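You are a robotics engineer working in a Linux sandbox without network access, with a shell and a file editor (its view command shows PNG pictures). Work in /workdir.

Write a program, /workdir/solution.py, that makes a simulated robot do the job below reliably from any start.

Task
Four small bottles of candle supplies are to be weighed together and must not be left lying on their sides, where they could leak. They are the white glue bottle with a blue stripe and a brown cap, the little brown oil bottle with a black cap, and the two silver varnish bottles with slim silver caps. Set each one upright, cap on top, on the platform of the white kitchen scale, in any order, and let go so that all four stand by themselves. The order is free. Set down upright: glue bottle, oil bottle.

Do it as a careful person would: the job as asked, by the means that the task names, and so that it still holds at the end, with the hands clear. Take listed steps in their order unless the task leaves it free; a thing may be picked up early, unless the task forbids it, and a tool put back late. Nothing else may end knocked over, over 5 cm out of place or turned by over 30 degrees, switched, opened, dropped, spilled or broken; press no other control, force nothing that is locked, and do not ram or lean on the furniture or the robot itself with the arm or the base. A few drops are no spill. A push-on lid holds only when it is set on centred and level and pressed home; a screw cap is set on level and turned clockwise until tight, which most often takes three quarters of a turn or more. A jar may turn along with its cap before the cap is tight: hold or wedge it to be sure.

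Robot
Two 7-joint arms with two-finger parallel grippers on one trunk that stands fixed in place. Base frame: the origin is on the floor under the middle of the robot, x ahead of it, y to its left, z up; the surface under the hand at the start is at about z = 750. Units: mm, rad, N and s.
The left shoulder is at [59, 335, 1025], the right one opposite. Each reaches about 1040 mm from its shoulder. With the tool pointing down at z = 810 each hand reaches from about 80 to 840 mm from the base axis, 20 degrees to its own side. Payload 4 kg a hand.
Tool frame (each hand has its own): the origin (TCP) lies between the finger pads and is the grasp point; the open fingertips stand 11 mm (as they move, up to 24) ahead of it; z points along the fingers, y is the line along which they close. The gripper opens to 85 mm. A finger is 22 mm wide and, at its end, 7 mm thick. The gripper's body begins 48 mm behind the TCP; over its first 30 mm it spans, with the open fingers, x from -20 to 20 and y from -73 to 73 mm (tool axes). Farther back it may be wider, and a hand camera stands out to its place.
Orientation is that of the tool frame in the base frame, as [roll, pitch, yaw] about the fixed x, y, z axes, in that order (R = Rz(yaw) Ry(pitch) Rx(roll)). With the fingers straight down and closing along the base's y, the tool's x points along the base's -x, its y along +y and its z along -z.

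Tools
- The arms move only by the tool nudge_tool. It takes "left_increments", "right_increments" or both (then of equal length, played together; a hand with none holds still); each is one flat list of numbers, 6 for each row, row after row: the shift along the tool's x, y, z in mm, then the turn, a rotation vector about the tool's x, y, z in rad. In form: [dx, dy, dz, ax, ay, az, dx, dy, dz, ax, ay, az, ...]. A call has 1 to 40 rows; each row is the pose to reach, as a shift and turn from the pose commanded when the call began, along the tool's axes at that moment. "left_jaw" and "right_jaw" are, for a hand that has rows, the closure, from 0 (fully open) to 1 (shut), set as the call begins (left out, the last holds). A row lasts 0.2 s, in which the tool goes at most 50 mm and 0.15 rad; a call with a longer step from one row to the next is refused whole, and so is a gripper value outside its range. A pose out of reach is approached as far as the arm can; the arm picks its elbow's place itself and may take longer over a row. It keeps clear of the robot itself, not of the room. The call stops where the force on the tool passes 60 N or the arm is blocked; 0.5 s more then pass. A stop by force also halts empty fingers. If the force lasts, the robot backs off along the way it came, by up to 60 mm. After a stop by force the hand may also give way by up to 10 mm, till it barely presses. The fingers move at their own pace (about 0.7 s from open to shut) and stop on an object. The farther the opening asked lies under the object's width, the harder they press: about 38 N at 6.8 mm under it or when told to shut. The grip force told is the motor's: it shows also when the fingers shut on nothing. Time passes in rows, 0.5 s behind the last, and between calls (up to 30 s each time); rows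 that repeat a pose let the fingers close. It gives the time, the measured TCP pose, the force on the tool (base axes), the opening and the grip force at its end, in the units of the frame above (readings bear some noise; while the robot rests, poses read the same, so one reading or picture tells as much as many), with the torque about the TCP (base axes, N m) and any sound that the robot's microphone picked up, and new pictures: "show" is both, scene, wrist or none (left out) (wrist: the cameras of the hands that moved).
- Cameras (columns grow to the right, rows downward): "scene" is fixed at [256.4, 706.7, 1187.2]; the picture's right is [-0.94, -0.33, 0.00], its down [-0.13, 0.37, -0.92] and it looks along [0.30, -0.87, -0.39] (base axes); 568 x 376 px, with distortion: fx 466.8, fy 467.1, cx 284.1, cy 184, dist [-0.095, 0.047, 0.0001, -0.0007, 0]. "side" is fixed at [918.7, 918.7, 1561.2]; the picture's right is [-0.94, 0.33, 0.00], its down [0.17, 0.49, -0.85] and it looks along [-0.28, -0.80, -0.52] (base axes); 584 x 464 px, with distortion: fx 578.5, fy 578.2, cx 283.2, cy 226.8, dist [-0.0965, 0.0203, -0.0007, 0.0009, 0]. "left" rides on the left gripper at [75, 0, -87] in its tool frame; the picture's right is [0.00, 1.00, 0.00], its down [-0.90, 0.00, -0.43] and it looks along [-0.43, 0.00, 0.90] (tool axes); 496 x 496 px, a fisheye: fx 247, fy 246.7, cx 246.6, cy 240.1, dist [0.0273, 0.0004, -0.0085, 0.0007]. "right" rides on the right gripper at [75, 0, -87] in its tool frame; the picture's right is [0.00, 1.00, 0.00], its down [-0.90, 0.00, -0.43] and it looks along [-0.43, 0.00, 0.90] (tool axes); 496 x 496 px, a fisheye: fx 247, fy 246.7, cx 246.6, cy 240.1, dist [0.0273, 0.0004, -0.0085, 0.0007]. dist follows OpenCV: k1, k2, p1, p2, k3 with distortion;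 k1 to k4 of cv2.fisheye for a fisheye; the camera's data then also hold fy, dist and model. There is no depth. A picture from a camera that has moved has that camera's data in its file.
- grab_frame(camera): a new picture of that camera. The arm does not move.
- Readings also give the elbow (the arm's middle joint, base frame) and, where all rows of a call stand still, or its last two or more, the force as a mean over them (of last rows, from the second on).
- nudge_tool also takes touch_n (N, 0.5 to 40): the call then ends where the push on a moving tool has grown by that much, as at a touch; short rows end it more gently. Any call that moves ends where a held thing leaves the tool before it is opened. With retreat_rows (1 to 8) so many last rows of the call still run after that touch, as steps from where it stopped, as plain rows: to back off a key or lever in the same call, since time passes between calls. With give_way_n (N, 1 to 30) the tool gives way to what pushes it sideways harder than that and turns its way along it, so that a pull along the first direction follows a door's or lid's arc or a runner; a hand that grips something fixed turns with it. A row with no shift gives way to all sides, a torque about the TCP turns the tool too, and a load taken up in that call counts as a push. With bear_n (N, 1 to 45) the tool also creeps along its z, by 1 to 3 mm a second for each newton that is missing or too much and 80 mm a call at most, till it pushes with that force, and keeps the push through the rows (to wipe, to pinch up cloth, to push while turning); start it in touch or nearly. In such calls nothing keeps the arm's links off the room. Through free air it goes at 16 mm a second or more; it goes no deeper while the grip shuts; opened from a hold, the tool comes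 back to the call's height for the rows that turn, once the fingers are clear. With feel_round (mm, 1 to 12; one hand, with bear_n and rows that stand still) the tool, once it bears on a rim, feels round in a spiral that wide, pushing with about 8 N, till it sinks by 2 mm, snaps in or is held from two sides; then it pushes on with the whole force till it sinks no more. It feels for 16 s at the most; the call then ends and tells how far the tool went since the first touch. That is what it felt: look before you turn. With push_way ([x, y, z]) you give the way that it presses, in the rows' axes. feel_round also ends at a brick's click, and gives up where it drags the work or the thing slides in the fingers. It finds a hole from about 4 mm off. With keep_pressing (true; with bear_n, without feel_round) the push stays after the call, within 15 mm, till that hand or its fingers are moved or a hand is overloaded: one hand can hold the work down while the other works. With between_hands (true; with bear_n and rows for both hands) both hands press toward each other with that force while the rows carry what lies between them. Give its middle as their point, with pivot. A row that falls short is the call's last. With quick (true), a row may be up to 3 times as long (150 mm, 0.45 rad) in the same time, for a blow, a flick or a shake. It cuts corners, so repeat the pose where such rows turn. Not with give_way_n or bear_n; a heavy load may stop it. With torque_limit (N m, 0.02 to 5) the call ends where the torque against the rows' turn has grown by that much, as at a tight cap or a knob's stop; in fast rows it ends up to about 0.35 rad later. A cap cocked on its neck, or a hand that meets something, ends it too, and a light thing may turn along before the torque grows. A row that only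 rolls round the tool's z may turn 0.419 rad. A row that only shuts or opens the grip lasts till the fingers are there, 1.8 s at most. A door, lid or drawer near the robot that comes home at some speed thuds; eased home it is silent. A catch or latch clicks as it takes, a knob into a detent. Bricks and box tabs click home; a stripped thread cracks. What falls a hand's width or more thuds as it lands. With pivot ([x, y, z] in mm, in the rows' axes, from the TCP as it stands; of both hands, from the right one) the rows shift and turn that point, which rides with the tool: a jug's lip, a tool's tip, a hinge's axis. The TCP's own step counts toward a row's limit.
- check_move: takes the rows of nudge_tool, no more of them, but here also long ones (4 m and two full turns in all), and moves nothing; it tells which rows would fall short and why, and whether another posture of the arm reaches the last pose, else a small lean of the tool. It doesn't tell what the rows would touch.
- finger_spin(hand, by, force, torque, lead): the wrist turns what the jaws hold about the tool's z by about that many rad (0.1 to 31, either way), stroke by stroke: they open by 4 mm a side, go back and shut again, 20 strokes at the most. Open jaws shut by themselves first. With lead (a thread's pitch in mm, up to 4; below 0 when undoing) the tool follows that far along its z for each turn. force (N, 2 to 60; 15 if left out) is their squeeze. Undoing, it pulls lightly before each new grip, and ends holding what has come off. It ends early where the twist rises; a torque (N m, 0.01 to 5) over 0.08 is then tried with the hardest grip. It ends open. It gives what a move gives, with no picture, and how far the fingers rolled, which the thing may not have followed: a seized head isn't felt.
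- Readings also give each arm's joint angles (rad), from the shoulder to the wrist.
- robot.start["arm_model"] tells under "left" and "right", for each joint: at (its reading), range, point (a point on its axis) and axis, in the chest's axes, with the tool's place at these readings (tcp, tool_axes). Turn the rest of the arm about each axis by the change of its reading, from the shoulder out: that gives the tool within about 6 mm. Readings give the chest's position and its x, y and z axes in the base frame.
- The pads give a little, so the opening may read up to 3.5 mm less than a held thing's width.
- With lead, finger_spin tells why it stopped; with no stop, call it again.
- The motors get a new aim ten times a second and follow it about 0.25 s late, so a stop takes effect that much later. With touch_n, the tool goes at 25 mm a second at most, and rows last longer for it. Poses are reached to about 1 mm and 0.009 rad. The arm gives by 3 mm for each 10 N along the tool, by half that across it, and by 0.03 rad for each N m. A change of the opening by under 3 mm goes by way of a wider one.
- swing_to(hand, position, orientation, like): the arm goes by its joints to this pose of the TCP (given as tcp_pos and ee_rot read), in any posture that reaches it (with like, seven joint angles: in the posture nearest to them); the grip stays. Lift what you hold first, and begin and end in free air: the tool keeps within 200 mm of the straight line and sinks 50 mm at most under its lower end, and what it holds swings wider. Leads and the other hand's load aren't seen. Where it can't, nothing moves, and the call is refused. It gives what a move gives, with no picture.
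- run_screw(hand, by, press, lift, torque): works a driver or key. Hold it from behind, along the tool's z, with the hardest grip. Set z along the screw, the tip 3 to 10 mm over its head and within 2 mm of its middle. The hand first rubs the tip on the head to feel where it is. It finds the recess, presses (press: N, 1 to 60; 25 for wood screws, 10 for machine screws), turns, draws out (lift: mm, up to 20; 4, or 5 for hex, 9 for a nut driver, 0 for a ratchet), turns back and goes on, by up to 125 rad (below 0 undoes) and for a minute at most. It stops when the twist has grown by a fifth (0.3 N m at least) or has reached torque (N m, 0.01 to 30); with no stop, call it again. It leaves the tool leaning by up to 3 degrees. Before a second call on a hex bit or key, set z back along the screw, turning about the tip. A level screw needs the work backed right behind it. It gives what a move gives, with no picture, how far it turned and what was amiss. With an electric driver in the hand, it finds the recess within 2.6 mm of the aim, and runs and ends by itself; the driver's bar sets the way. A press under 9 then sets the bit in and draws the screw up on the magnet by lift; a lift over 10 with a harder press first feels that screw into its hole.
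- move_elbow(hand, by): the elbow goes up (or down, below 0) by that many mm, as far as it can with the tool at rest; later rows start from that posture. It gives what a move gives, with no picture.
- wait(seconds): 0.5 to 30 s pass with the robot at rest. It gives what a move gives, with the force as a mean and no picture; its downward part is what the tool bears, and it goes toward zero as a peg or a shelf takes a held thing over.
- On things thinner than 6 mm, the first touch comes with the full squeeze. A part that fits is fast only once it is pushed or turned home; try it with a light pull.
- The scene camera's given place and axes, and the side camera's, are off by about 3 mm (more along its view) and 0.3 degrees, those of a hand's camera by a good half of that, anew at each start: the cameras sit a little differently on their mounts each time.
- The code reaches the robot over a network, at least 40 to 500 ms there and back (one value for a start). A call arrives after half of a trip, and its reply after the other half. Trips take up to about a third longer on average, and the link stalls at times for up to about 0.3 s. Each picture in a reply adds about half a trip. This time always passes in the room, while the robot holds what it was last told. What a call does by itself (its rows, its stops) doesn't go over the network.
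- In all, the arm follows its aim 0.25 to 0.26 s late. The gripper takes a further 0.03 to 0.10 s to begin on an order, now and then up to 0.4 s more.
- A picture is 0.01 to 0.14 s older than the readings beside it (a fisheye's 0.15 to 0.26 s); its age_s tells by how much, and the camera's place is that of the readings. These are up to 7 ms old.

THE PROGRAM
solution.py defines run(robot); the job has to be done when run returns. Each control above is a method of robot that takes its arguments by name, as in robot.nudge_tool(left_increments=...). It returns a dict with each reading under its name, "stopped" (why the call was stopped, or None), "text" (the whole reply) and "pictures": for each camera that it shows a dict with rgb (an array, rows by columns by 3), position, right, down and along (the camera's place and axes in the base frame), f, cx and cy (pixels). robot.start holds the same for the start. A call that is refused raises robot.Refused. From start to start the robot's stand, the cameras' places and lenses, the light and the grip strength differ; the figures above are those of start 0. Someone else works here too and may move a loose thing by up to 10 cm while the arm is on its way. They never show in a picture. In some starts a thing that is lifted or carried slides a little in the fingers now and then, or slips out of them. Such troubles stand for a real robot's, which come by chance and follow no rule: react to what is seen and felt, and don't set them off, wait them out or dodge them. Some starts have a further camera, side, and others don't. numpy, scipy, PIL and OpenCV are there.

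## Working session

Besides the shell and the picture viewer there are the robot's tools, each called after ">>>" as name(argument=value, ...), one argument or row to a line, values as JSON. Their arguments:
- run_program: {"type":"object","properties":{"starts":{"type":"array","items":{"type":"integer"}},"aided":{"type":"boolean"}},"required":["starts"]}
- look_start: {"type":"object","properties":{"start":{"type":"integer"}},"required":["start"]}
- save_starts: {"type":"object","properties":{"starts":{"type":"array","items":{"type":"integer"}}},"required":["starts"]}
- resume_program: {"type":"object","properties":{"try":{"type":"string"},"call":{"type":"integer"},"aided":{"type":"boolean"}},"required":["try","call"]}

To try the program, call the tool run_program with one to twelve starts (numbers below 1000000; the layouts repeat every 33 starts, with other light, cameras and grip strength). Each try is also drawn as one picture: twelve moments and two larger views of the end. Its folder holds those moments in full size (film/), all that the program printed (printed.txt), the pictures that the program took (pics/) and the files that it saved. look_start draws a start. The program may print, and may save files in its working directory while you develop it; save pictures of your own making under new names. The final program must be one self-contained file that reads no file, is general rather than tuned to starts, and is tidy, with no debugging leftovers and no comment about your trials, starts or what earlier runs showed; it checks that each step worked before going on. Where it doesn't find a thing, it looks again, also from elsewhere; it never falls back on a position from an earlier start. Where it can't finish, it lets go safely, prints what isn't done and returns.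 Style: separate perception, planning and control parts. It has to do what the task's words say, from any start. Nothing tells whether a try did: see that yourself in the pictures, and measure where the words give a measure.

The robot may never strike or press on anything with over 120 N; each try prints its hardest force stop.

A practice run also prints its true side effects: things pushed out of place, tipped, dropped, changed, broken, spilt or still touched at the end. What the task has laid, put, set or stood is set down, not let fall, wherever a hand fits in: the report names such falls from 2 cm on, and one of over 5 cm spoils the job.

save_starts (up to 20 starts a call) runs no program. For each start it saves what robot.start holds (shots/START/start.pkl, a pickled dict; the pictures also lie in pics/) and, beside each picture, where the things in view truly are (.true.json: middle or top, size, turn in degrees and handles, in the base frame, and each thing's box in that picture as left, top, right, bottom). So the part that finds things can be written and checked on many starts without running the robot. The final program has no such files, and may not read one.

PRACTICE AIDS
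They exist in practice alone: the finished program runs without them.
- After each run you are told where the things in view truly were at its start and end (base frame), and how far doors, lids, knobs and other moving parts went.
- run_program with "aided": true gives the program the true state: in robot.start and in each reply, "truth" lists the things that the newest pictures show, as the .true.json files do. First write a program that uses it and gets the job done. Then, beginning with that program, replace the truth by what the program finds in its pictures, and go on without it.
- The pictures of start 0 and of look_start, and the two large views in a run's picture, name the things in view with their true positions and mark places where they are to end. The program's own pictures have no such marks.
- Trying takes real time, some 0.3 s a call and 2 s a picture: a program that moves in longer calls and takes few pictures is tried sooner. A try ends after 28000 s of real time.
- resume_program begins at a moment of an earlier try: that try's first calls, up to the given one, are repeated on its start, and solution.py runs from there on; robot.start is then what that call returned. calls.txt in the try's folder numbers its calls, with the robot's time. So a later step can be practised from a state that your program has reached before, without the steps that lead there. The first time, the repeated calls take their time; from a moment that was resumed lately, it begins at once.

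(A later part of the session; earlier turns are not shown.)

```bash
cd /workdir && cat dev/p5_control.py dev/p4_plan.py
```

```text
# ======================================================================================
# Control
# ======================================================================================

class Trouble(Exception):
    """A step didn't work out."""


class Arms:
    """Moves the hands through poses in the base frame and keeps their newest readings."""
    ROWS_PER_CALL = 24
    TURN_STEP = 0.125
    USUAL_JOINTS = (0.0, 0.6, 0.0, 1.3, 0.0, 1.2, 2.6)  # elbow up, wrist bent down

    def __init__(self, robot):
        self.robot = robot
        self.pose, self.opening, self.joints = {}, {}, {}
        self.jaw = dict.fromkeys(SIDE, 0.0)
        self._note(robot.start, dict.fromkeys(SIDE, 0.0))

    def _note(self, reply, yaws):
        for hand in SIDE:
            axes = Rotation.from_euler("xyz", reply[f"{hand}_ee_rot"]).as_matrix()
            self.pose[hand] = Pose.from_axes(reply[f"{hand}_tcp_pos"], axes, yaws[hand])
            self.opening[hand] = float(np.clip(reply[f"{hand}_grip_width"], 0, FULL_OPENING))
            self.joints[hand] = reply[f"{hand}_joint angles"]

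    def _rows(self, hand, poses):
        """The poses as shifts and turns from where the hand is; a turn goes on growing past half a revolution."""
        now, turn, numbers = self.pose[hand], np.zeros(3), []
        for pose in poses:
            short = Rotation.from_matrix(now.axes.T @ pose.axes).as_rotvec()
            turn = min(short, short - 2 * np.pi * unit(short), key=lambda way: np.linalg.norm(way - turn))
            numbers += [*((pose.at - now.at) @ now.axes).tolist(), *turn.tolist()]
        return {f"{hand}_increments": numbers}

    def _command(self, control, yaws, **arguments):
        """Call a control that moves a hand to near the given yaw; returns why it stopped, if it did."""
        try:
            reply = control(**arguments)
        except self.robot.Refused as refusal:
            raise Trouble(f"a move was refused: {refusal}") from refusal
        self._note(reply, {side: pose.yaw for side, pose in self.pose.items()} | yaws)
        return reply["stopped"]

    def _nudge(self, hand, poses, **options):
        return self._command(self.robot.nudge_tool, {hand: poses[len(poses) // 2].yaw},
                             **self._rows(hand, poses), **{f"{hand}_jaw": self.jaw[hand]}, **options)

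    def _follow(self, hand, path, step, tolerance, **options):
        """Run along the path; returns why the robot stopped, or None at its end."""
        poses = [self.pose[hand]]
        for goal in path:
            poses += between(poses[-1], goal, step, self.TURN_STEP)
        for first in range(1, len(poses), self.ROWS_PER_CALL):
            stopped = self._nudge(hand, poses[first:first + self.ROWS_PER_CALL], **options)
            if stopped:
                return stopped
        distance, turn = self.pose[hand].gap(path[-1])
        if distance > tolerance or turn > 0.08:
            raise Trouble(f"the {hand} hand fell short by {distance:.0f} mm and {turn:.2f} rad")
        return None

    def move(self, hand, path, step=40.0):
        """Go along the path through free air."""
        stopped = self._follow(hand, path, step, tolerance=12.0)
        if stopped:
            raise Trouble(f"the {hand} hand was {stopped}")

    def feel(self, hand, path, force, step):
        """Go slowly along the path until the hand meets something; returns whether it did."""
        return self._follow(hand, path, step, tolerance=6.0, touch_n=force) is not None

    def is_flipped(self, hand):
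        """Whether the wrist has rolled over, as it may where the hand comes in line with the forearm."""
        return abs(self.joints[hand][4]) > np.pi / 2

    def unflip(self, hand):
        """Bring the arm back to its usual posture; the hand needs free air all round."""
        pose = self.pose[hand]
        self._command(self.robot.swing_to, {}, hand=hand, position=pose.at.tolist(), like=list(self.USUAL_JOINTS),
                      orientation=Rotation.from_matrix(pose.axes).as_euler("xyz").tolist())

    def aim_fingers(self, hand, opening):
        """The fingers go to this opening as the hand's next move begins."""
        self.jaw[hand] = float(1 - opening / FULL_OPENING)

    def set_fingers(self, hand, opening):
        self.aim_fingers(hand, opening)
        self._nudge(hand, [self.pose[hand]] * 4)

    def holds(self, hand):
        return self.jaw[hand] == 1 and self.opening[hand] > 8

    def can_follow(self, hand, path):
        try:
            return f"{hand} hand would fall short" not in self.robot.check_move(**self._rows(hand, path))
        except self.robot.Refused:
            return False

    def look(self, hand):
        picture = self.robot.grab_frame(camera=hand)["pictures"][hand]
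        return View(picture, [(self.pose[side], self.opening[side]) for side in SIDE])


# ======================================================================================
# Planning
# ======================================================================================

# Places for the feet on the platform, the back row first; the last ones serve if others are taken.
SLOTS = ((25, -42), (25, 42), (-35, -42), (-35, 42), (25, 0), (-35, 0), (-5, -45), (-5, 45), (-5, 0),
         (45, -45), (45, 45), (45, 0), (-45, -47), (-45, 47), (-45, 0))
SLOT_SPACING = 45.0
STAGE = (-205.0, 0.0, 20.0)  # before the scale: where a carried bottle is looked at
GATE = (-100.0, 0.0, 15.0)   # the way onto the platform leads over the display, wide of the button


def shoulder(hand):
    return SHOULDER * [1, SIDE[hand], 1]


def bearing(hand, point):
    offset = point - shoulder(hand)
    return np.arctan2(offset[1], offset[0])


def wrist(pose):
    return pose.at - WRIST_TO_TCP * pose.axes[:, 2]


def overreaches(hand, pose):
    """Whether the arm, with its elbow up, would be stretched or its wrist bent to the limit."""
    span = np.linalg.norm(wrist(pose) - shoulder(hand))
    if span > UPPER_ARM + FOREARM - 13:
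        return True
    out = unit(wrist(pose) - shoulder(hand))
    bend = np.arccos(np.clip((FOREARM ** 2 + span ** 2 - UPPER_ARM ** 2) / (2 * FOREARM * span), -1, 1))
    forearm = np.cos(bend) * out - np.sin(bend) * unit(UP - out[2] * out)
    return np.arccos(forearm @ pose.axes[:, 2]) > 1.95


def twist(hand, pose):
    """How far the wrist is turned outward."""
    return SIDE[hand] * (pose.yaw - bearing(hand, wrist(pose)))


def reachable(hand, pose):
    is_cramped = np.linalg.norm(wrist(pose) - shoulder(hand)) < 250
    return 8 * DEG < twist(hand, pose) < 345 * DEG and not is_cramped and not overreaches(hand, pose)


def drawn_in(hand, pose):
    """The pose, drawn level toward the shoulder as far as is needed to reach it."""
    for _ in range(50):
        if not overreaches(hand, pose):
            break
        pose = pose.shifted(-5 * level(bearing(hand, wrist(pose))))
    return pose


def camera_pose(position, yaw, pitch):
    pose = Pose(np.array(position, float), yaw, pitch)
    return pose.shifted(-pose.axes @ CAMERA_IN_TOOL)


def table_look(hand, variant=0):
    x, y, z, yaw = ((560, 170, 1050, 0), (460, 320, 1050, 25), (630, 130, 1050, 0))[variant % 3]
    return camera_pose([x, SIDE[hand] * y, z], SIDE[hand] * yaw * DEG, 0.0)


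def scale_look(hand, scale):
    position = scale.point(-185, SIDE[hand] * 140, 235)
    return camera_pose(position, bearing(hand, position) + SIDE[hand] * 15 * DEG, 20 * DEG)


def watch_pose(hand, scale):
    """The free hand looks across the platform from the side, with its camera on top."""
    return camera_pose(scale.point(-75, SIDE[hand] * 225, 250), SIDE[hand] * 108 * DEG, -45 * DEG)


def standby_pose(hand, scale):
    return watch_pose(hand, scale).shifted([-70, SIDE[hand] * 80, 140])


def free_air_pose(hand):
    return Pose(np.array([560.0, SIDE[hand] * 250, 1030]), SIDE[hand] * 20 * DEG, 0.0)


def grip_of(kind, lean, height):
    """A bottle in the tool's frame, gripped at this lean with the fingertips just above its table."""
    over_table = 3.0 + fingertip(0) * np.cos(lean) + PAD_HALF_WIDTH * abs(np.sin(lean))
    foot = (kind.radius - over_table) * lean_axis(lean + np.pi / 2) - (height + 17 * np.sin(lean)) * lean_axis(lean)
    return Bottle(kind, foot, lean_axis(lean))


def pose_for(held, foot, yaw, standing):
    """The tool pose in which the held bottle stands on this foot, or lies with its cap toward yaw."""
    pose = Pose(np.array(foot, float), yaw, standing * np.pi / 2 - held.lean)
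    return pose.shifted(-pose.axes @ held.foot)


def lying_pose(hand, held, foot, heading):
    return pose_for(held, foot, wrapped(heading, bearing(hand, foot) + SIDE[hand] * np.pi), False)


def standing_poses(hand, held, foot):
    return [pose_for(held, foot, bearing(hand, foot) + SIDE[hand] * turn * DEG, True) for turn in (10, 25, 40, 60)]


def release_opening(kind):
    return 2 * kind.radius + 20


def between(start, goal, step, turn_step):
    """Evenly spaced poses after start, up to the goal."""
    distance, turn = start.gap(goal)
    count = int(np.ceil(max(distance / step, turn / turn_step, 1)))
    return [start.toward(goal, (i + 1) / count) for i in range(count)]


@dataclass
class Grasp:
    hand: str
    bottle: Bottle    # as it was seen
    pose: Pose
    held: Bottle      # as it will sit in the tool's frame
    width: float      # of the fingers on the bottle
    opening: float    # of the fingers on their way to it
    to_scale: bool
    put: Pose = None  # where the hand takes the bottle: on the platform, or else to lie better on the table

    @property
    def look(self):
        """From here the hand's camera has the whole bottle in view."""
        pose = camera_pose(self.bottle.middle, self.pose.yaw, np.clip(self.pose.pitch, -25 * DEG, 25 * DEG))
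        return drawn_in(self.hand, pose.shifted(-200 * pose.axes @ CAMERA_AXIS))

    def pose_at(self, seen):
        """The pose, following the bottle to where it is now seen."""
        turn = np.cross(self.bottle.axis, seen.axis)[2]
        offset = Rotation.from_rotvec(turn * UP).apply(self.pose.at - self.bottle.middle)
        return replace(self.pose, at=seen.middle + offset, yaw=self.pose.yaw + turn)


def possible_grasps(bottle, skew):
    """All grasps within reach, each with a cost for being less than ideal.

    A lean near 45 degrees suits both picking a bottle and standing it up. Any other lean only serves to lay it
    another way round, and so does a skew, by which the fingers turn a lying bottle as they close.
    """
    kind, heading = bottle.kind, np.arctan2(bottle.axis[1], bottle.axis[0]) + skew
    handier = "left" if (bottle.middle + 600 * bottle.axis)[1] > 0 else "right"  # it has the shorter turn to make
    for hand, lean, shift, gap in product(SIDE, range(-45, 56, 5), (0, 7, -7, -14, 30), (13, 7)):
        height, to_scale = kind.grip_height + shift, lean >= 30 and not skew
        held, width = grip_of(kind, lean * DEG, height), kind.width_at(height)
        opening = width / np.cos(skew) + 2 * (gap + 2 * PAD_HALF_WIDTH * abs(np.tan(skew)))
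        if bottle.standing:
            poses = standing_poses(hand, held, bottle.foot) if to_scale else []
        else:
            poses = [lying_pose(hand, held, bottle.at(height) - height * level(heading), heading)]
        cost = (abs(lean - 45) if to_scale else 100 + abs(lean)) + 2 * abs(shift) + 3 * (13 - gap)
        for pose in poses:
            if opening <= FULL_OPENING and reachable(hand, pose):
                yield cost + 30 * (hand != handier), Grasp(hand, bottle, pose, held, width, opening, to_scale)


class Planner:
    """Plans for one bottle among the things round it."""

    def __init__(self, ground, scale, others):
        self.ground, self.scale, self.others = ground, scale, others
        self.heights, self.without_bottles = ground.heights(scale, others), ground.heights(scale, [])

    def intrusion(self, points):
        """How deep points reach into what is there (below 0: how far they clear it)."""
        return self.heights[self.ground.index(points)] - points[:, 2]

    def hand_intrusion(self, pose, opening):
        return self.intrusion(pose.place(hand_points(round(opening))))

    def fouls_bench(self, pose, opening):
        """Whether more of the hand than its fingertips would be among the things on the bench."""
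        points = pose.place(hand_points(round(opening)))
        points = points[points[:, 2] > TABLE_Z + Ground.TABLE_THINGS]
        return (self.without_bottles[self.ground.index(points)] > points[:, 2]).any()

    def blocker(self, grasp):
        """The foremost bottle on the platform that the hand would touch in this grasp, or None."""
        points = grasp.pose.place(hand_points(round(grasp.opening)))
        for bottle in sorted(filter(self.scale.carries, self.others), key=lambda bottle: bottle.foot[0]):
            beside = np.linalg.norm((points - bottle.foot)[:, :2], axis=1) - bottle.kind.radius
            if ((beside < 6) & (points[:, 2] < bottle.foot[2] + bottle.kind.length + 6)).any():
                return bottle
        return None

    def route(self, hand, start, goals, opening, margin, held=None):
        """A way through the goals that rises wherever the hand or its load would not clear things.

        It also clears what looked bare, as a loose thing may have been put there since.
        """
        poses = [start]
        for goal in goals:
            poses += [drawn_in(hand, pose) for pose in between(poses[-1], goal, 12.0, 0.06)[:-1]] + [goal]
        body = np.vstack([hand_points(round(opening))] + ([held.surface()] if held else []))
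        placed = np.array([pose.place(body) for pose in poses])
        heights = np.maximum(self.heights[self.ground.index(placed)], TABLE_Z + Ground.TABLE_THINGS)
        needed = ((heights - placed[..., 2]).max(1) + margin).clip(0)
        apart = abs(np.subtract.outer(*[np.arange(len(poses))] * 2))
        lifts = (needed - 6.0 * np.maximum(apart - 2, 0)).max(1)
        raised = [pose.shifted(lift * UP) for pose, lift in zip(poses, lifts)]
        return raised[:-1:2] + raised[-1:]

    def over_scale(self, put, held, place):
        """The pose turned like put, with the bottle's foot at a place given in the scale's axes."""
        return put.shifted(self.scale.point(*place) - put.carry(held).foot)

    def put_on_scale(self, hand, held, clearance):
        """The pose that stands the bottle on the first free slot that the hand fits at, or None.

        A clearance below 0 lets the fingertips meet the platform just before the bottle does.
        """
        for slot in SLOTS:
            foot = self.scale.point(*slot)
            if any(np.linalg.norm((other.middle - foot)[:2]) < SLOT_SPACING for other in self.others):
                continue
            for pose in standing_poses(hand, held, foot):
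                if (reachable(hand, pose) and self.intrusion(pose.carry(held).surface()).max() < 1
                        and self.hand_intrusion(pose, release_opening(held.kind)).max() < -clearance):
                    return pose
        return None

    def put_on_table(self, hand, held, near):
        """The pose that lays or stands the bottle on a free spot, handy for a new grip, or None."""
        free = (self.heights == TABLE_Z) & (self.ground.off_table == 0)
        room = self.ground.CELL * cv2.distanceTransform(free.astype(np.uint8), cv2.DIST_L2, 3)
        spots = self.ground.cells[::8, ::8][room[::8, ::8] > 58]
        for spot in spots[np.argsort(np.linalg.norm(spots - near, axis=1))]:
            headings = SIDE[hand] * np.array([90, 135]) * DEG
            feet = spot + held.kind.radius * UP - held.kind.length / 2 * level(headings)
            poses = [lying_pose(hand, held, foot, heading) for foot, heading in zip(feet, headings)]
            for pose in poses + standing_poses(hand, held, spot):
                if reachable(hand, pose) and self.hand_intrusion(pose, release_opening(held.kind)).max() < 6:
                    return pose
        return None

    def grasps(self, bottle, failed):
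        """Ways to take the bottle, the best first: with room for the fingers, and unlike those that have failed."""
        def rank(option):
            cost, grasp = option
            crowding = sum(self.hand_intrusion(grasp.pose, gap).clip(0).sum() for gap in (grasp.width, grasp.opening))
            doubt = sum(15 * earlier + 20 * np.isclose(old.held.lean, grasp.held.lean)
                        for earlier, old in enumerate(failed) if old.hand == grasp.hand)
            return cost + crowding + doubt

        for skew in (0,) if bottle.standing else (0, 18, -18, 34, -34):
            for _, grasp in sorted(possible_grasps(bottle, skew * DEG), key=rank):
                hand, held = grasp.hand, grasp.held
                is_hemmed_in = skew and self.intrusion(grasp.pose.carry(held).surface()).max() > 1
                if is_hemmed_in or self.fouls_bench(grasp.pose, grasp.opening) or not reachable(hand, grasp.look):
                    continue
                put = (self.put_on_scale(hand, held, clearance=8.0) if grasp.to_scale
                       else self.put_on_table(hand, held, bottle.middle))
                if put:
                    yield replace(grasp, put=put)
```

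```bash
cd /workdir && cat dev/p1_models.py
```

```text
"""Stand four small bottles upright on the platform of a kitchen scale.

A lying bottle is gripped with the hand leaning over its cap, so that a quarter turn about the
fingers' closing line stands it up with the hand leaning the other way. The free hand's camera
watches from the side while the bottle is set down.

Parts: models (sizes of things), perception, planning, control and the task.
Units: mm, rad, N. Places are in the robot's base frame unless a name says otherwise.
"""
from dataclasses import dataclass, replace
from functools import lru_cache
from itertools import islice, product

import cv2
import numpy as np
from scipy.spatial.transform import Rotation

# ======================================================================================
# Models
# ======================================================================================

UP = np.array([0.0, 0.0, 1.0])
DEG = np.pi / 180
TABLE_Z = 750.0
SIDE = {"right": -1, "left": 1}
OTHER = {"right": "left", "left": "right"}


def unit(v):
    return v / (np.linalg.norm(v, axis=-1, keepdims=True) + 1e-12)


def level(angle):
    """The level unit vector(s) at this angle from the base's x."""
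    angle = np.asarray(angle, float)
    return np.stack([np.cos(angle), np.sin(angle), np.zeros_like(angle)], -1)


def lean_axis(lean):
    """The way a held bottle points in the tool's frame; at a lean above 0 its cap is toward the wrist."""
    return -level(lean)[..., [0, 2, 1]]


def wrapped(angle, around=0.0):
    return (angle - around + np.pi) % (2 * np.pi) - np.pi + around


@dataclass(frozen=True)
class Band:
    """A stretch of a bottle and the range of its colour, against the picture's usual colour."""
    heights: tuple
    brightness: tuple
    redness: tuple
    blueness: tuple


@dataclass(frozen=True)
class Kind:
    """A sort of bottle, as a body of revolution; heights are measured from its foot."""
    name: str
    count: int
    profile: tuple      # (height, radius) along the outline
    walls: tuple        # (from, to): stretches of the outline that show as clean edges
    rings: tuple        # (height, radius, facing): -1 foot's rim, 1 top's rim, 0 painted line
    bands: tuple
    grip_height: float  # where the middle of the pads holds it best

    def radius_at(self, height):
        return np.interp(height, *zip(*self.profile))

    def width_at(self, height):
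        """The fingers' opening on the bottle, with the pads' middle at this height."""
        return 2 * self.radius_at(height + np.linspace(-10, 10, 9)).max()

    @property
    def radius(self):
        return max(r for _, r in self.profile)

    @property
    def length(self):
        return self.profile[-1][0]


SILVER = ((-0.7, 0.4), (-0.03, 0.1), (-0.06, 0.04))
GLUE = Kind("glue bottle", 1,
            profile=((0, 15.5), (2, 16.4), (40, 16.4), (43, 14.8), (83, 14.4), (85, 13)),
            walls=((3, 39), (46, 81)),
            rings=((0, 15.5, -1), (18, 16.4, 0), (43, 15.2, 0), (84.5, 13.8, 1)),
            bands=(Band((4, 15), (-1.1, 0.0), (-0.2, 0.08), (0.2, 1.1)),
                   Band((22, 38), (-0.4, 0.6), (-0.05, 0.2), (-0.12, 0.1)),
                   Band((49, 79), (-1.1, -0.3), (0.07, 0.3), (-0.3, -0.1))),
            grip_height=32)
OIL = Kind("oil bottle", 1,
           profile=((0, 10.5), (2, 11.7), (38, 11.7), (46, 7), (49.5, 7), (50, 10.1), (64, 10.1), (64.5, 8.3),
                    (73, 8.2)),
           walls=((3, 37), (39, 45), (52, 62), (66, 71)),
           rings=((0, 10.8, -1), (35, 11.7, 0), (73, 8, 1)),
           bands=(Band((13, 32), (-1.4, 0.6), (-0.05, 0.3), (-0.25, 0.05)),
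                  Band((37, 45), (-1.6, 0.0), (0.0, 0.3), (-0.25, 0.02)),
                  Band((52, 71), (-1.6, -0.6), (-0.05, 0.12), (-0.07, 0.05))),
           grip_height=27)
VARNISH = Kind("varnish bottle", 2,
               profile=((0, 13), (4, 15.3), (32, 15.3), (37, 13.4), (41, 9), (78, 8.3), (79, 7.8)),
               walls=((5, 31), (33.5, 40), (44, 76)),
               rings=((0.5, 13.8, -1), (79, 8, 1)),
               bands=(Band((6, 16), *SILVER), Band((18, 29), *SILVER), Band((46, 75), *SILVER)),
               grip_height=26)
KINDS = (GLUE, OIL, VARNISH)
BOTTLE_COUNT = sum(kind.count for kind in KINDS)


@dataclass
class Bottle:
    kind: Kind
    foot: np.ndarray
    axis: np.ndarray    # unit vector from foot to cap
    score: float = 0.0

    def at(self, height):
        return self.foot + height * self.axis

    @property
    def middle(self):
        return self.at(self.kind.length / 2)

    @property
    def tilt(self):
        return np.arccos(np.clip(self.axis[2], -1, 1))

    @property
    def standing(self):
        return self.tilt < 30 * DEG

    @property
    def lean(self):
        """Of a bottle given in the tool's frame."""
        return np.arctan2(-self.axis[2], -self.axis[0])

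    def matches(self, other):
        return np.linalg.norm(self.middle - other.middle) < 10 and self.axis @ other.axis > 0.98

    def surface(self):
        """Points all over the bottle's surface."""
        heights = np.linspace(0, self.kind.length, 12)
        across = unit(np.cross(self.axis, UP if abs(self.axis[2]) < 0.9 else level(0)))
        turn = np.linspace(0, 2 * np.pi, 12, endpoint=False)[:, None]
        ring = np.cos(turn) * across + np.sin(turn) * np.cross(self.axis, across)
        return (self.at(heights[:, None, None]) + self.kind.radius_at(heights)[:, None, None] * ring).reshape(-1, 3)


@dataclass
class Scale:
    """The scale, by the middle of its platform; its own x points from the display to the back."""
    centre: np.ndarray
    yaw: float
    THICKNESS = 18.0
    BODY = ((-130, 85), (-82, 82))
    PLATFORM = ((-70, 70), (-73, 73))
    DISPLAY = ((-117, -93), (-29.5, 29.5))
    BUTTON = (-104.5, -54.5)
    BUTTON_RADIUS = 9.0

    def point(self, x, y, z=0.0):
        return self.centre + x * level(self.yaw) + y * level(self.yaw + np.pi / 2) + z * UP

    def beyond(self, points, box):
        """How far points lie outside a rectangle of the scale's face (below 0 inside it)."""
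        offset = points - self.centre
        x, y = offset @ level(self.yaw), offset @ level(self.yaw + np.pi / 2)
        (x0, x1), (y0, y1) = box
        return np.maximum(np.maximum(x0 - x, x - x1), np.maximum(y0 - y, y - y1))

    def carries(self, bottle):
        """Whether the bottle stands with its whole foot on the platform."""
        return bottle.standing and self.beyond(bottle.foot, self.PLATFORM) < -bottle.kind.radius


@dataclass(frozen=True)
class Pose:
    """A tool pose: from fingers down with the camera toward -x, it is rolled, pitched and yawed.

    A pitch above 0 puts the camera under the hand. The yaw counts whole turns, as the wrist does.
    """
    at: np.ndarray
    yaw: float
    pitch: float
    roll: float = 0.0

    @property
    def axes(self):
        turn = Rotation.from_euler("ZYX", [self.yaw, -self.pitch, self.roll])
        return turn.as_matrix() * [-1, 1, -1]

    @staticmethod
    def from_axes(at, axes, near_yaw):
        yaw, pitch, roll = Rotation.from_matrix(axes * [-1, 1, -1]).as_euler("ZYX")
        return Pose(np.array(at, float), wrapped(yaw, near_yaw), -pitch, roll)

    def shifted(self, by):
        return replace(self, at=self.at + by)

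    def toward(self, other, share):
        mine, its = (np.array([*p.at, p.yaw, p.pitch, p.roll]) for p in (self, other))
        mixed = mine + share * (its - mine)
        return Pose(mixed[:3], *mixed[3:])

    def gap(self, other):
        """Distance and angle to another pose."""
        turn = np.linalg.norm([other.yaw - self.yaw, other.pitch - self.pitch, other.roll - self.roll])
        return np.linalg.norm(other.at - self.at), turn

    def place(self, points):
        return self.at + points @ self.axes.T

    def carry(self, held):
        """The bottle in the base frame, given in the tool's frame."""
        return replace(held, foot=self.place(held.foot), axis=self.axes @ held.axis)

    def take(self, bottle):
        """The bottle in the tool's frame."""
        return replace(bottle, foot=(bottle.foot - self.at) @ self.axes, axis=bottle.axis @ self.axes)


SHOULDER = np.array([59.0, 335.0, 1025.0])  # the left one
UPPER_ARM, FOREARM, WRIST_TO_TCP = 420.8, 314.4, 309.5
FULL_OPENING = 85.0
PAD_HALF_WIDTH = 11.0
CAMERA_IN_TOOL, CAMERA_AXIS = np.array([75.0, 0.0, -87.0]), np.array([-0.43, 0.0, 0.90])


def fingertip(opening):
    """How far the fingertips stand ahead of the TCP; they swing on 57 mm links."""
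    return min(24.0, np.sqrt(57.0 ** 2 - (opening / 2 - 5) ** 2) - 32.0)


def hand_parts(opening):
    """The hand as a list of eight-cornered blocks in the tool's frame."""
    def block(near, far):
        return np.array([(x, y, z) for xs, ys, z in (near, far) for x in xs for y in ys], float)

    half, tip = opening / 2, fingertip(opening)
    pad, link = (-PAD_HALF_WIDTH, PAD_HALF_WIDTH), (-14, 14)
    finger = [block((pad, (half, half + 7), tip), (pad, (half, half + 13), tip - 8)),
              block((pad, (half, half + 13), tip - 8), (pad, (half, half + 14), tip - 38)),
              block((link, (half + 2, half + 24), tip - 38), (link, (half + 4, half + 33), tip - 48)),
              block(((-19.5, 19.5), (half + 1, half + 15), tip - 38), ((-19.5, 19.5), (4, 20), -88)),
              block((link, (half + 14, half + 33), tip - 48), (link, (50, 70), -88))]
    body = [block(((-15, 15), (-22, 22), -48), ((-20, 20), (-42, 42), -85)),
            block(((-20, 20), (-42, 42), -85), ((-37, 37), (-37, 37), -105)),
            block(((-37, 37), (-37, 37), -105), ((-42, 42), (-42, 42), -200)),
            block(((-42, 42), (-42, 42), -200), ((-45, 45), (-45, 45), -340)),
            block(((-54, -30), (-18, 18), -85), ((-54, -30), (-18, 18), -120)),
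            block(((35, 80), (-48, 48), -140), ((35, 80), (-48, 48), -170))]
    camera = np.array([(x, y, z) for x, z in ((62, -95), (88, -84), (70, -116), (98, -105)) for y in (-15, 15)], float)
    return finger + [part * [1, -1, 1] for part in finger] + body + [camera]


def block_points(corners, steps):
    """A lattice of points through an eight-cornered block."""
    t = np.linspace(0, 1, steps)
    mix = np.stack([1 - t, t], -1)
    return np.einsum("ia,jb,kc,abcd->ijkd", mix, mix, mix, corners.reshape(2, 2, 2, 3)).reshape(-1, 3)


@lru_cache(maxsize=None)
def hand_points(opening):
    return np.vstack([block_points(part, 4) for part in hand_parts(opening)])
```

```bash
cd /workdir && cat dev/p2_percept.py dev/p3_find.py
```

```text
# ======================================================================================
# Perception
# ======================================================================================

FINE, COARSE = 0, 1
EDGE = 0.025   # edge strength above which a place is no plain surface
BELIEVED = 0.3  # score from which a bottle counts as seen
SIGHT = 480.0  # beyond this distance a hand's camera shows too little of a bottle


def lookup(image, pixels):
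    """Bilinear samples of an image at pixel places of any shape; zero outside it."""
    flat = pixels.reshape(-1, 2).astype(np.float32)
    padded = np.pad(flat, ((0, -len(flat) % 1024), (0, 0))).reshape(-1, 1024, 2)
    values = cv2.remap(image, padded, None, cv2.INTER_LINEAR)
    return values.reshape(padded.shape[0] * 1024, -1)[:len(flat)].reshape(*pixels.shape[:-1], -1)


def blurred(image, sigma):
    return cv2.GaussianBlur(image, (0, 0), sigma)


class View:
    """A picture from a hand's fisheye camera, prepared for comparing models with it."""

    def __init__(self, picture, hands):
        """hands: the (pose, opening) of every hand that may be in the picture."""
        self.picture = picture
        self.position = np.asarray(picture["position"], np.float32)
        self.axes = np.array([picture["right"], picture["down"], picture["along"]], np.float32)
        rgb = picture["rgb"].astype(np.float32)
        red, green, blue = cv2.split(np.log(blurred(rgb, 0.7) + 12))
        # brightness, redness and blueness: logarithms, so exposure and colour cast only add to them
        self.colour = cv2.merge([(red + green + blue) / 3, red - green, blue - (red + green) / 2])
        self.strength, self.edges = self._edge_fields()
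        self.clear_to = self._hidden_from(hands)
        self.colour -= np.median(self.colour[self.clear_to >= SIGHT], 0)

    def _edge_fields(self):
        """Edge strength, and fine and coarse fields of edge direction (as doubled angles)."""
        colour = self.colour.copy()
        colour[..., 1:] = 2.5 * blurred(colour[..., 1:], 0.8)
        dx, dy = (cv2.Sobel(colour, cv2.CV_32F, *order, scale=1 / 8) for order in ((1, 0), (0, 1)))
        xx, yy, xy = (dx * dx).sum(-1), (dy * dy).sum(-1), (dx * dy).sum(-1)
        energy = xx + yy
        field = cv2.merge([xx - yy, 2 * xy]) / (0.6 * energy + 0.4 * blurred(energy, 2.5) + 0.03 ** 2)[..., None]
        return np.sqrt(energy), (blurred(field, 0.6), 1.3 * blurred(field, 2.2))

    def _hidden_from(self, hands):
        """For each pixel, the distance from which on a hand hides what is there."""
        rows, columns = self.strength.shape
        v, u = np.mgrid[:rows, :columns]
        off_centre = np.hypot(u - self.picture["cx"], v - self.picture["cy"])
        clear_to = np.where(off_centre < 1.07 * self.picture["f"], SIGHT, 0).astype(np.float32)
        for pose, opening in hands:
            for part in hand_parts(opening):
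                points = pose.place(block_points(part, 3))
                offset = points - self.position
                ahead = unit(offset) @ self.axes[2] > 0.25
                distance = np.linalg.norm(offset.mean(0))
                if ahead.sum() >= 3 and distance > 30:
                    mask = np.zeros((rows, columns), np.uint8)
                    cv2.fillConvexPoly(mask, cv2.convexHull(self.project(points[ahead]).round().astype(np.int32)), 1)
                    clear_to[mask > 0] = np.minimum(clear_to[mask > 0], distance - 5)
        return cv2.erode(clear_to, np.ones((7, 7), np.uint8), borderValue=0)

    def project(self, points):
        local = ((points - self.position) @ self.axes.T).astype(np.float32)
        x, y, z = local[..., 0], local[..., 1], local[..., 2]
        off_axis = np.hypot(x, y) + 1e-6
        angle = np.arctan2(off_axis, z)
        k, square = [float(c) for c in self.picture["dist"]], angle * angle
        spread = angle * (1 + square * (k[0] + square * (k[1] + square * (k[2] + square * k[3])))) / off_axis
        p = self.picture
        return np.stack([p["f"] * x * spread + p["cx"], p["fy"] * y * spread + p["cy"]], -1)

    def sees(self, points, pixels=None):
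        pixels = self.project(points) if pixels is None else pixels
        return lookup(self.clear_to, pixels)[..., 0] > np.linalg.norm(points - self.position, axis=-1)

    def sample(self, image, points):
        return lookup(image, self.project(points))

    def edge_support(self, points, tangents, grain):
        """How well the picture shows edges at these points along these tangents, and which it sees."""
        pixels = self.project(points)
        step = self.project(points + tangents) - pixels
        du, dv = step[..., 0], step[..., 1]
        field = lookup(self.edges[grain], pixels)
        support = (field[..., 0] * (dv * dv - du * du) - field[..., 1] * 2 * du * dv) / (du * du + dv * dv + 1e-6)
        seen = self.sees(points, pixels)
        return support * seen, seen


def facing_axes(view, feet, axes):
    """The camera's height along each bottle, its distance from the axis, and two axes across it."""
    to_camera = view.position - feet
    along = (to_camera * axes).sum(-1, keepdims=True)
    across = to_camera - along * axes
    near = unit(across)
    return along, np.linalg.norm(across, axis=-1, keepdims=True) + 1e-3, near, np.cross(axes, near)


def outline_support(view, kind, feet, axes, grain):
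    """Edge support at points round a bottle's outline, for many poses at once.

    Also tells which points are seen, and where the outline's parts begin: two sides, then the rings.
    """
    feet, axes = feet.astype(np.float32), axes.astype(np.float32)
    along, distance, near, aside = facing_axes(view, feet, axes)
    spacing = 4.0 if grain == FINE else 8.0
    heights = np.concatenate([np.linspace(a, b, max(2, round((b - a) / spacing))) for a, b in kind.walls])
    radii = kind.radius_at(heights)
    slopes = kind.radius_at(heights + 0.5) - kind.radius_at(heights - 0.5)
    grazing = np.arccos(np.clip((radii + slopes * (along - heights)) / distance, -0.95, 0.95))
    # columns: height, radius, angle round the axis, and the tangent's axial, radial and circling parts
    parts = [(heights, radii, side * grazing, 1.0, slopes, 0.0) for side in (-1, 1)]
    arc = np.linspace(-0.9, 0.9, 5 if grain == FINE else 3)
    for height, radius, facing in kind.rings:
        parts.append((height, radius, arc + np.pi * (facing * (along - height) > 0), 0.0, 0.0, 1.0))
    height, radius, angle, axial, radial, circling = (
        np.concatenate(column, 1, dtype=np.float32)[..., None]
        for column in zip(*(np.broadcast_arrays(*part) for part in parts)))
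    cos, sin, axes = np.cos(angle), np.sin(angle), axes[:, None]
    outward = cos * near[:, None] + sin * aside[:, None]
    onward = cos * aside[:, None] - sin * near[:, None]
    points = feet[:, None] + height * axes + radius * outward
    support, seen = view.edge_support(points, axial * axes + radial * outward + circling * onward, grain)
    return support, seen, np.cumsum([0] + [part[2].shape[1] for part in parts[:-1]])


def outline_score(view, kind, feet, axes, grain):
    """Mean edge support over what the view sees of the outline; less where it sees little of it."""
    support, seen, _ = outline_support(view, kind, feet, axes, grain)
    return support.mean(1) / np.maximum(seen.mean(1), 0.7)


def colour_match(view, bottle):
    """1 where the bottle's bands have their colours, falling to 0 where they haven't."""
    _, _, near, aside = facing_axes(view, bottle.foot, bottle.axis)
    turn = np.linspace(-0.8, 0.8, 5)[:, None]
    misfits = []
    for band in bottle.kind.bands:
        heights = np.linspace(*band.heights, 4)[:, None, None]
        points = bottle.at(heights) + bottle.kind.radius_at(heights) * (np.cos(turn) * near + np.sin(turn) * aside)
        colours = view.sample(view.colour, points)[view.sees(points)]
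        if len(colours) >= 5:
            low, high = np.transpose([band.brightness, band.redness, band.blueness])
            colour = np.median(colours, 0)
            misfits.append(np.abs(colour - np.clip(colour, low, high)) @ [2.5, 8.0, 6.0])
    return float(np.exp(-np.sum(misfits))) if len(misfits) >= 2 else 0.0


def evidence(view, bottle):
    """How surely a view shows this bottle: by its whole outline, its weakest part and its colours."""
    support, seen, starts = outline_support(view, bottle.kind, bottle.foot[None], bottle.axis[None], FINE)
    parts = np.add.reduceat(support[0], starts) / np.maximum(np.add.reduceat(seen[0], starts), 1)
    weakest = min(parts[0], parts[1], parts[2:].mean())
    return float((support.mean() / max(seen.mean(), 0.7) + weakest) / 2 * colour_match(view, bottle))


def climb(score, start, spread, count=300, rounds=7):
    """Maximise score(guesses, grain) by sampling ever closer round the best guesses so far."""
    random = np.random.default_rng(0)
    best, spread = np.atleast_2d(np.asarray(start, float)), np.asarray(spread, float)
    for turn in range(rounds):
        parents = best[random.integers(len(best), size=count)]
        guesses = np.vstack([best, parents + random.normal(size=parents.shape) * spread * 0.6 ** turn])
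        scores = score(guesses, COARSE if turn < 2 else FINE)
        order = np.argsort(-scores)[:max(2, 16 - 3 * turn)]
        best = guesses[order]
    return best[0], float(scores[order[0]])


def lattice(xs, ys, z, origin=(0.0, 0.0), yaw=0.0):
    """A level grid of points."""
    return np.array([*origin[:2], z]) + xs[:, None, None] * level(yaw) + ys[:, None] * level(yaw + np.pi / 2)


def disc(radius):
    return cv2.getStructuringElement(cv2.MORPH_ELLIPSE, (2 * round(radius) + 1,) * 2)


def scale_face_match(view, yaw):
    """The place where the scale's front part, turned by yaw, best matches the view, and how well."""
    xs, ys = np.arange(-127.0, -72, 2), np.arange(-76.0, 77, 2)
    face, flat = lattice(xs, ys, 0.0), Scale(np.zeros(3), 0.0)
    button = np.linalg.norm(face[..., :2] - Scale.BUTTON, axis=-1) < Scale.BUTTON_RADIUS
    inside_display = flat.beyond(face, Scale.DISPLAY)
    template = blurred(-(button + 0.15 * (inside_display < 0) + 0.2 * (inside_display < -5)).astype(np.float32), 1.0)
    span = np.arange(-400.0, 400, 2)
    grid = lattice(span, span, TABLE_Z + Scale.THICKNESS, view.position, yaw)
    match = cv2.matchTemplate(view.sample(view.colour[..., 0], grid), template, cv2.TM_CCOEFF_NORMED)
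    whole = cv2.erode(view.sees(grid).astype(np.uint8), np.ones(template.shape, np.uint8), anchor=(0, 0))
    match *= whole[:match.shape[0], :match.shape[1]]
    corner = np.unravel_index(np.argmax(match), match.shape)
    return float(match[corner]), Scale(grid[corner] - xs[0] * level(yaw) - ys[0] * level(yaw + np.pi / 2), yaw)


def fit_scale(views, scale):
    """Settle the scale's place on the edges of its display, its button and its front."""
    (near, far), (right, left) = Scale.DISPLAY
    (front, _), (_, side) = Scale.BODY
    lines = [((x, right + 3), (x, left - 3)) for x in (near, far)] + [((front, 15 - side), (front, side - 15))]
    lines += [((near + 3, y), (far - 3, y)) for y in (right, left)]
    turn = np.linspace(0, 2 * np.pi, 12, endpoint=False)
    rim, along_rim = Scale.BUTTON + Scale.BUTTON_RADIUS * level(turn)[:, :2], level(turn + np.pi / 2)[:, :2]
    points = np.vstack([np.linspace(*line, 12) for line in lines] + [rim])
    tangents = np.vstack([np.tile(unit(np.subtract(b, a)), (12, 1)) for a, b in lines] + [along_rim])

    def score(guesses, grain):
        axes = np.stack([level(guesses[:, 2]), level(guesses[:, 2] + np.pi / 2)], 1)
        display = np.column_stack([guesses[:, :2], np.full(len(guesses), scale.centre[2])])
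        placed = display[:, None] + (points - [far, 0]) @ axes
        return np.mean([view.edge_support(placed, tangents @ axes, grain)[0].mean(1) for view in views], 0)

    (x, y, yaw), _ = climb(score, [*scale.point(far, 0)[:2], scale.yaw], [1.5, 1.5, 0.05])
    return Scale(np.array([x, y, scale.centre[2]]) - far * level(yaw), yaw)


def find_scale(views):
    """The scale, or None."""
    matches = [scale_face_match(view, yaw) for view in views for yaw in np.arange(-48, 49, 8) * DEG]
    score, scale = max(matches, key=lambda match: match[0])
    return fit_scale(views, scale) if score > 0.74 else None


class Ground:
    """What a look over the table tells of it: where it is bare, and how high things may stand."""
    CELL = 2.5
    XS, YS = np.arange(150, 1100, CELL), np.arange(-750, 750, CELL)
    TABLE_THINGS, BENCH_THINGS = 30.0, 110.0

    def __init__(self, views):
        self.cells = lattice(self.XS, self.YS, TABLE_Z)
        self.eyes = [view.position for view in views]
        self.bare = np.any([self._bare_in(view) for view in views], 0)
        table = np.zeros(self.bare.shape, np.uint8)
        if self.bare.any():
            cv2.fillConvexPoly(table, cv2.convexHull(cv2.findNonZero(self.bare.astype(np.uint8))), 1)
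        self.off_table = self.CELL * cv2.distanceTransform(1 - table, cv2.DIST_L2, 3)
        self.bench = self.off_table * (self.XS[:, None] > np.average(self.XS, weights=table.sum(1) + 1e-9))
        self.cluttered = cv2.erode((table & ~self.bare).astype(np.uint8), disc(1)) > 0

    def _bare_in(self, view):
        """The large smooth regions that are as bright as the largest."""
        smooth = (view.sample(view.strength, self.cells)[..., 0] < EDGE) & view.sees(self.cells)
        _, labels = cv2.connectedComponents(smooth.astype(np.uint8), connectivity=4)
        sizes = np.bincount(labels[smooth], minlength=labels.max() + 1)
        brightness = np.bincount(labels.ravel(), view.sample(view.colour, self.cells)[..., 0].ravel()) / (sizes + 1e-6)
        return ((sizes * self.CELL ** 2 > 15000) & (abs(brightness - brightness[sizes.argmax()]) < 0.15))[labels]

    def index(self, points):
        cell = np.round((points[..., :2] - [self.XS[0], self.YS[0]]) / self.CELL).astype(int)
        return np.clip(cell[..., 0], 0, len(self.XS) - 1), np.clip(cell[..., 1], 0, len(self.YS) - 1)

    def footprint(self, points, margin):
        mask = np.zeros(self.bare.shape, np.uint8)
        mask[self.index(points)] = 1
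        cv2.fillConvexPoly(mask, cv2.convexHull(cv2.findNonZero(mask)), 1)
        return cv2.dilate(mask, disc(margin / self.CELL)) > 0

    def explain(self, bottle):
        """Take a bottle that has been found out of the clutter, with the table it hid and thin strips beside that."""
        eye = min(self.eyes, key=lambda eye: np.linalg.norm(eye - bottle.middle))
        rays = bottle.surface() - eye
        hidden = eye + rays * (TABLE_Z - eye[2]) / rays[:, 2:]
        self.cluttered &= ~self.footprint(hidden, 7.5)
        solid = cv2.morphologyEx(self.cluttered.astype(np.uint8), cv2.MORPH_OPEN, disc(2)) > 0
        self.cluttered &= solid | ~self.footprint(hidden, 20.0)

    def heights(self, scale, bottles):
        """A map of the height that is safe to pass, with these bottles in their places.

        The crowded bench behind the table counts as a wall, but for a hollow round the scale.
        """
        off_scale = scale.beyond(self.cells, Scale.BODY)
        bench = np.minimum(8.0 * (self.bench - 7), Scale.THICKNESS + 2.0 * np.maximum(off_scale - 15, 0))
        rise = np.maximum(np.clip(bench, 0, self.BENCH_THINGS), self.TABLE_THINGS * self.cluttered)
        near_button = np.linalg.norm((self.cells - scale.point(*Scale.BUTTON))[..., :2], axis=-1) < 20
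        heights = np.where(off_scale < 3, scale.centre[2] + 4.0 * near_button, TABLE_Z + rise)
        for bottle in bottles:
            points = bottle.surface()
            heights = np.maximum(heights, self.footprint(points, 5.0) * points[:, 2].max())
        return heights


def resting(kind, guesses, standing, surface):
    """Feet and axes of a bottle that rests on a surface, for guesses (x, y of its middle, heading)."""
    axes = np.tile(UP, (len(guesses), 1)) if standing else level(guesses[:, 2])
    height = surface + (kind.length / 2 if standing else kind.radius)
    return np.column_stack([guesses[:, :2], np.full(len(guesses), height)]) - kind.length / 2 * axes, axes


def settle_bottle(views, kind, guess, standing, surface):
    """The resting bottle near a guess, with its score.

    Each view is fitted by itself, as the cameras differ by some mm; the nearer ones count more.
    """
    def bottle_at(place):
        feet, axes = resting(kind, np.array([place], float), standing, surface)
        return Bottle(kind, feet[0], axes[0])

    fits, weights = [[*guess, 0.0]], [1e-3]
    for view in views:
        seen = view.sees(bottle_at(guess).surface()).mean()
        if seen > 0.6:
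            place, _ = climb(lambda guesses, grain: outline_score(
                view, kind, *resting(kind, guesses, standing, surface), grain), guess, [3.0, 3.0, 0.12], count=120)
            fits.append([*place, evidence(view, bottle_at(place))])
            weights.append((300 * seen / np.linalg.norm(bottle_at(place).middle - view.position)) ** 3)
    fits = np.array(fits)
    place = np.average(fits[:, :3], 0, weights * np.maximum(fits[:, 3], 0.01) ** 2)
    agrees = np.linalg.norm(fits[:, :2] - place[:2], axis=1) < 9
    return replace(bottle_at(place), score=float(np.average(fits[:, 3] * agrees, 0, weights)))


def busy_places(views, places):
    """Those places of a lattice where every view that sees them shows some thing."""
    busy, seen = np.ones(places.shape[:2], bool), np.zeros(places.shape[:2], bool)
    for view in views:
        edges = (view.sample(cv2.dilate(view.strength, disc(2)), places) > EDGE).astype(np.uint8)
        sees = view.sees(places)
        busy &= (cv2.morphologyEx(edges, cv2.MORPH_CLOSE, disc(4)) > 0) | ~sees
        seen |= sees
    return busy & seen


def bottle_candidates(views, kind, standing, surface, region):
    """Likely poses of a bottle on a surface; region(places) tells where its middle may be."""
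    height = surface + (kind.length / 2 if standing else kind.radius)
    places = lattice(Ground.XS[::2], Ground.YS[::2], height)
    places = places[busy_places(views, places) & region(places)]
    if not len(places):
        return []
    headings = [0.0] if standing else np.arange(0, 360, 15) * DEG
    guesses = np.array([(x, y, heading) for x, y, _ in places for heading in headings])
    scores = np.zeros(len(guesses))
    for view in views:
        in_view = np.flatnonzero(view.sees(places).repeat(len(headings)))
        for first in range(0, len(in_view), 1000):
            part = in_view[first:first + 1000]
            score = outline_score(view, kind, *resting(kind, guesses[part], standing, surface), COARSE)
            scores[part] = np.maximum(scores[part], score)
    found = []
    while len(found) < 6 + len(places) // 250 and scores.max() > 0.2:
        guess = guesses[scores.argmax()]
        found.append(settle_bottle(views, kind, guess, standing, surface))
        alike = (np.linalg.norm(guesses[:, :2] - guess[:2], axis=1) < 14) & (np.cos(guesses[:, 2] - guess[2]) > 0.7)
        scores[alike] = 0
    return [bottle for bottle in found if bottle.score > BELIEVED]


def overlap(one, other):
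    heights = np.linspace(0.15, 0.85, 8)[:, None]
    mine, its = (bottle.at(heights * bottle.kind.length) for bottle in (one, other))
    return np.linalg.norm((mine[:, None] - its)[..., :2], axis=-1).min() < 16


def best_set(candidates, chosen):
    """Add to the chosen the best candidates that don't overlap, no more of a kind than there are."""
    chosen = list(chosen)
    for bottle in sorted(candidates, key=lambda bottle: -bottle.score):
        is_spare = sum(other.kind is bottle.kind for other in chosen) >= bottle.kind.count
        if not is_spare and not any(overlap(bottle, other) for other in chosen):
            chosen.append(bottle)
    return chosen


def find_bottles(views, ground, scale):
    """The bottles on the table and the scale; if some are missing, also those on the bench close by."""
    def on_scale(places):
        return scale.beyond(places, Scale.BODY) < 0

    def on_table(places):
        return ground.off_table[ground.index(places)] == 0

    def on_bench(places):
        is_near = on_table(places - [60, 0, 0]) | (scale.beyond(places, Scale.BODY) < 80)
        return is_near & ~on_table(places) & ~on_scale(places)

    def candidates(surface, region):
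        return [bottle for kind, standing in product(KINDS, (False, True))
                for bottle in bottle_candidates(views, kind, standing, surface, region)]

    bottles = best_set(candidates(scale.centre[2], on_scale) + candidates(TABLE_Z, on_table), [])
    if len(bottles) < BOTTLE_COUNT:
        strays = [bottle for bottle in candidates(TABLE_Z, on_bench) if bottle.score > 1.3 * BELIEVED]
        bottles = best_set(strays, bottles)
    return bottles


def find_again(view, scale, bottle, others):
    """The bottle as a close view shows it, in any posture near the place where it was thought to be, or None."""
    def nearby(places):
        return np.linalg.norm((places - bottle.middle)[..., :2], axis=-1) < 45

    surface = scale.centre[2] if scale.beyond(bottle.middle, Scale.BODY) < 0 else TABLE_Z
    candidates = [found for standing in (False, True)
                  for found in bottle_candidates([view], bottle.kind, standing, surface, nearby)]
    return next(iter(best_set(candidates, others)[len(others):]), None)


def find_held(view, pose, expected):
    """How the bottle sits in the hand, in the tool's frame; it can slide and turn between the pads."""
    kind, pads = expected.kind, np.array([0.0, 0.0, 12.0])

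    def in_tool(guesses):
        height, across, lean = guesses.T
        return pads - height[:, None] * lean_axis(lean) + across[:, None] * lean_axis(lean + np.pi / 2), lean_axis(lean)

    from_foot = pads - expected.foot
    usual = np.array([from_foot @ expected.axis, -from_foot @ lean_axis(expected.lean + np.pi / 2), expected.lean])

    def score(guesses, grain):
        feet, axes = in_tool(guesses)
        change = (((guesses - usual) / [35, 15, 35 * DEG]) ** 2).sum(1)
        return outline_score(view, kind, pose.place(feet), axes @ pose.axes.T, grain) - 0.2 * change / (2 + change)

    guesses = np.array(list(product(np.arange(8, kind.length, 4), np.arange(-12, 13, 4),
                                    expected.lean + np.arange(-60, 61, 6) * DEG)))
    starts = [usual, guesses[np.argsort(-score(guesses, COARSE))[:12]]]
    best, support = max((climb(score, start, [3, 2, 4 * DEG]) for start in starts), key=lambda fit: fit[1])
    feet, axes = in_tool(best[None])
    return Bottle(kind, feet[0], axes[0], support)
```

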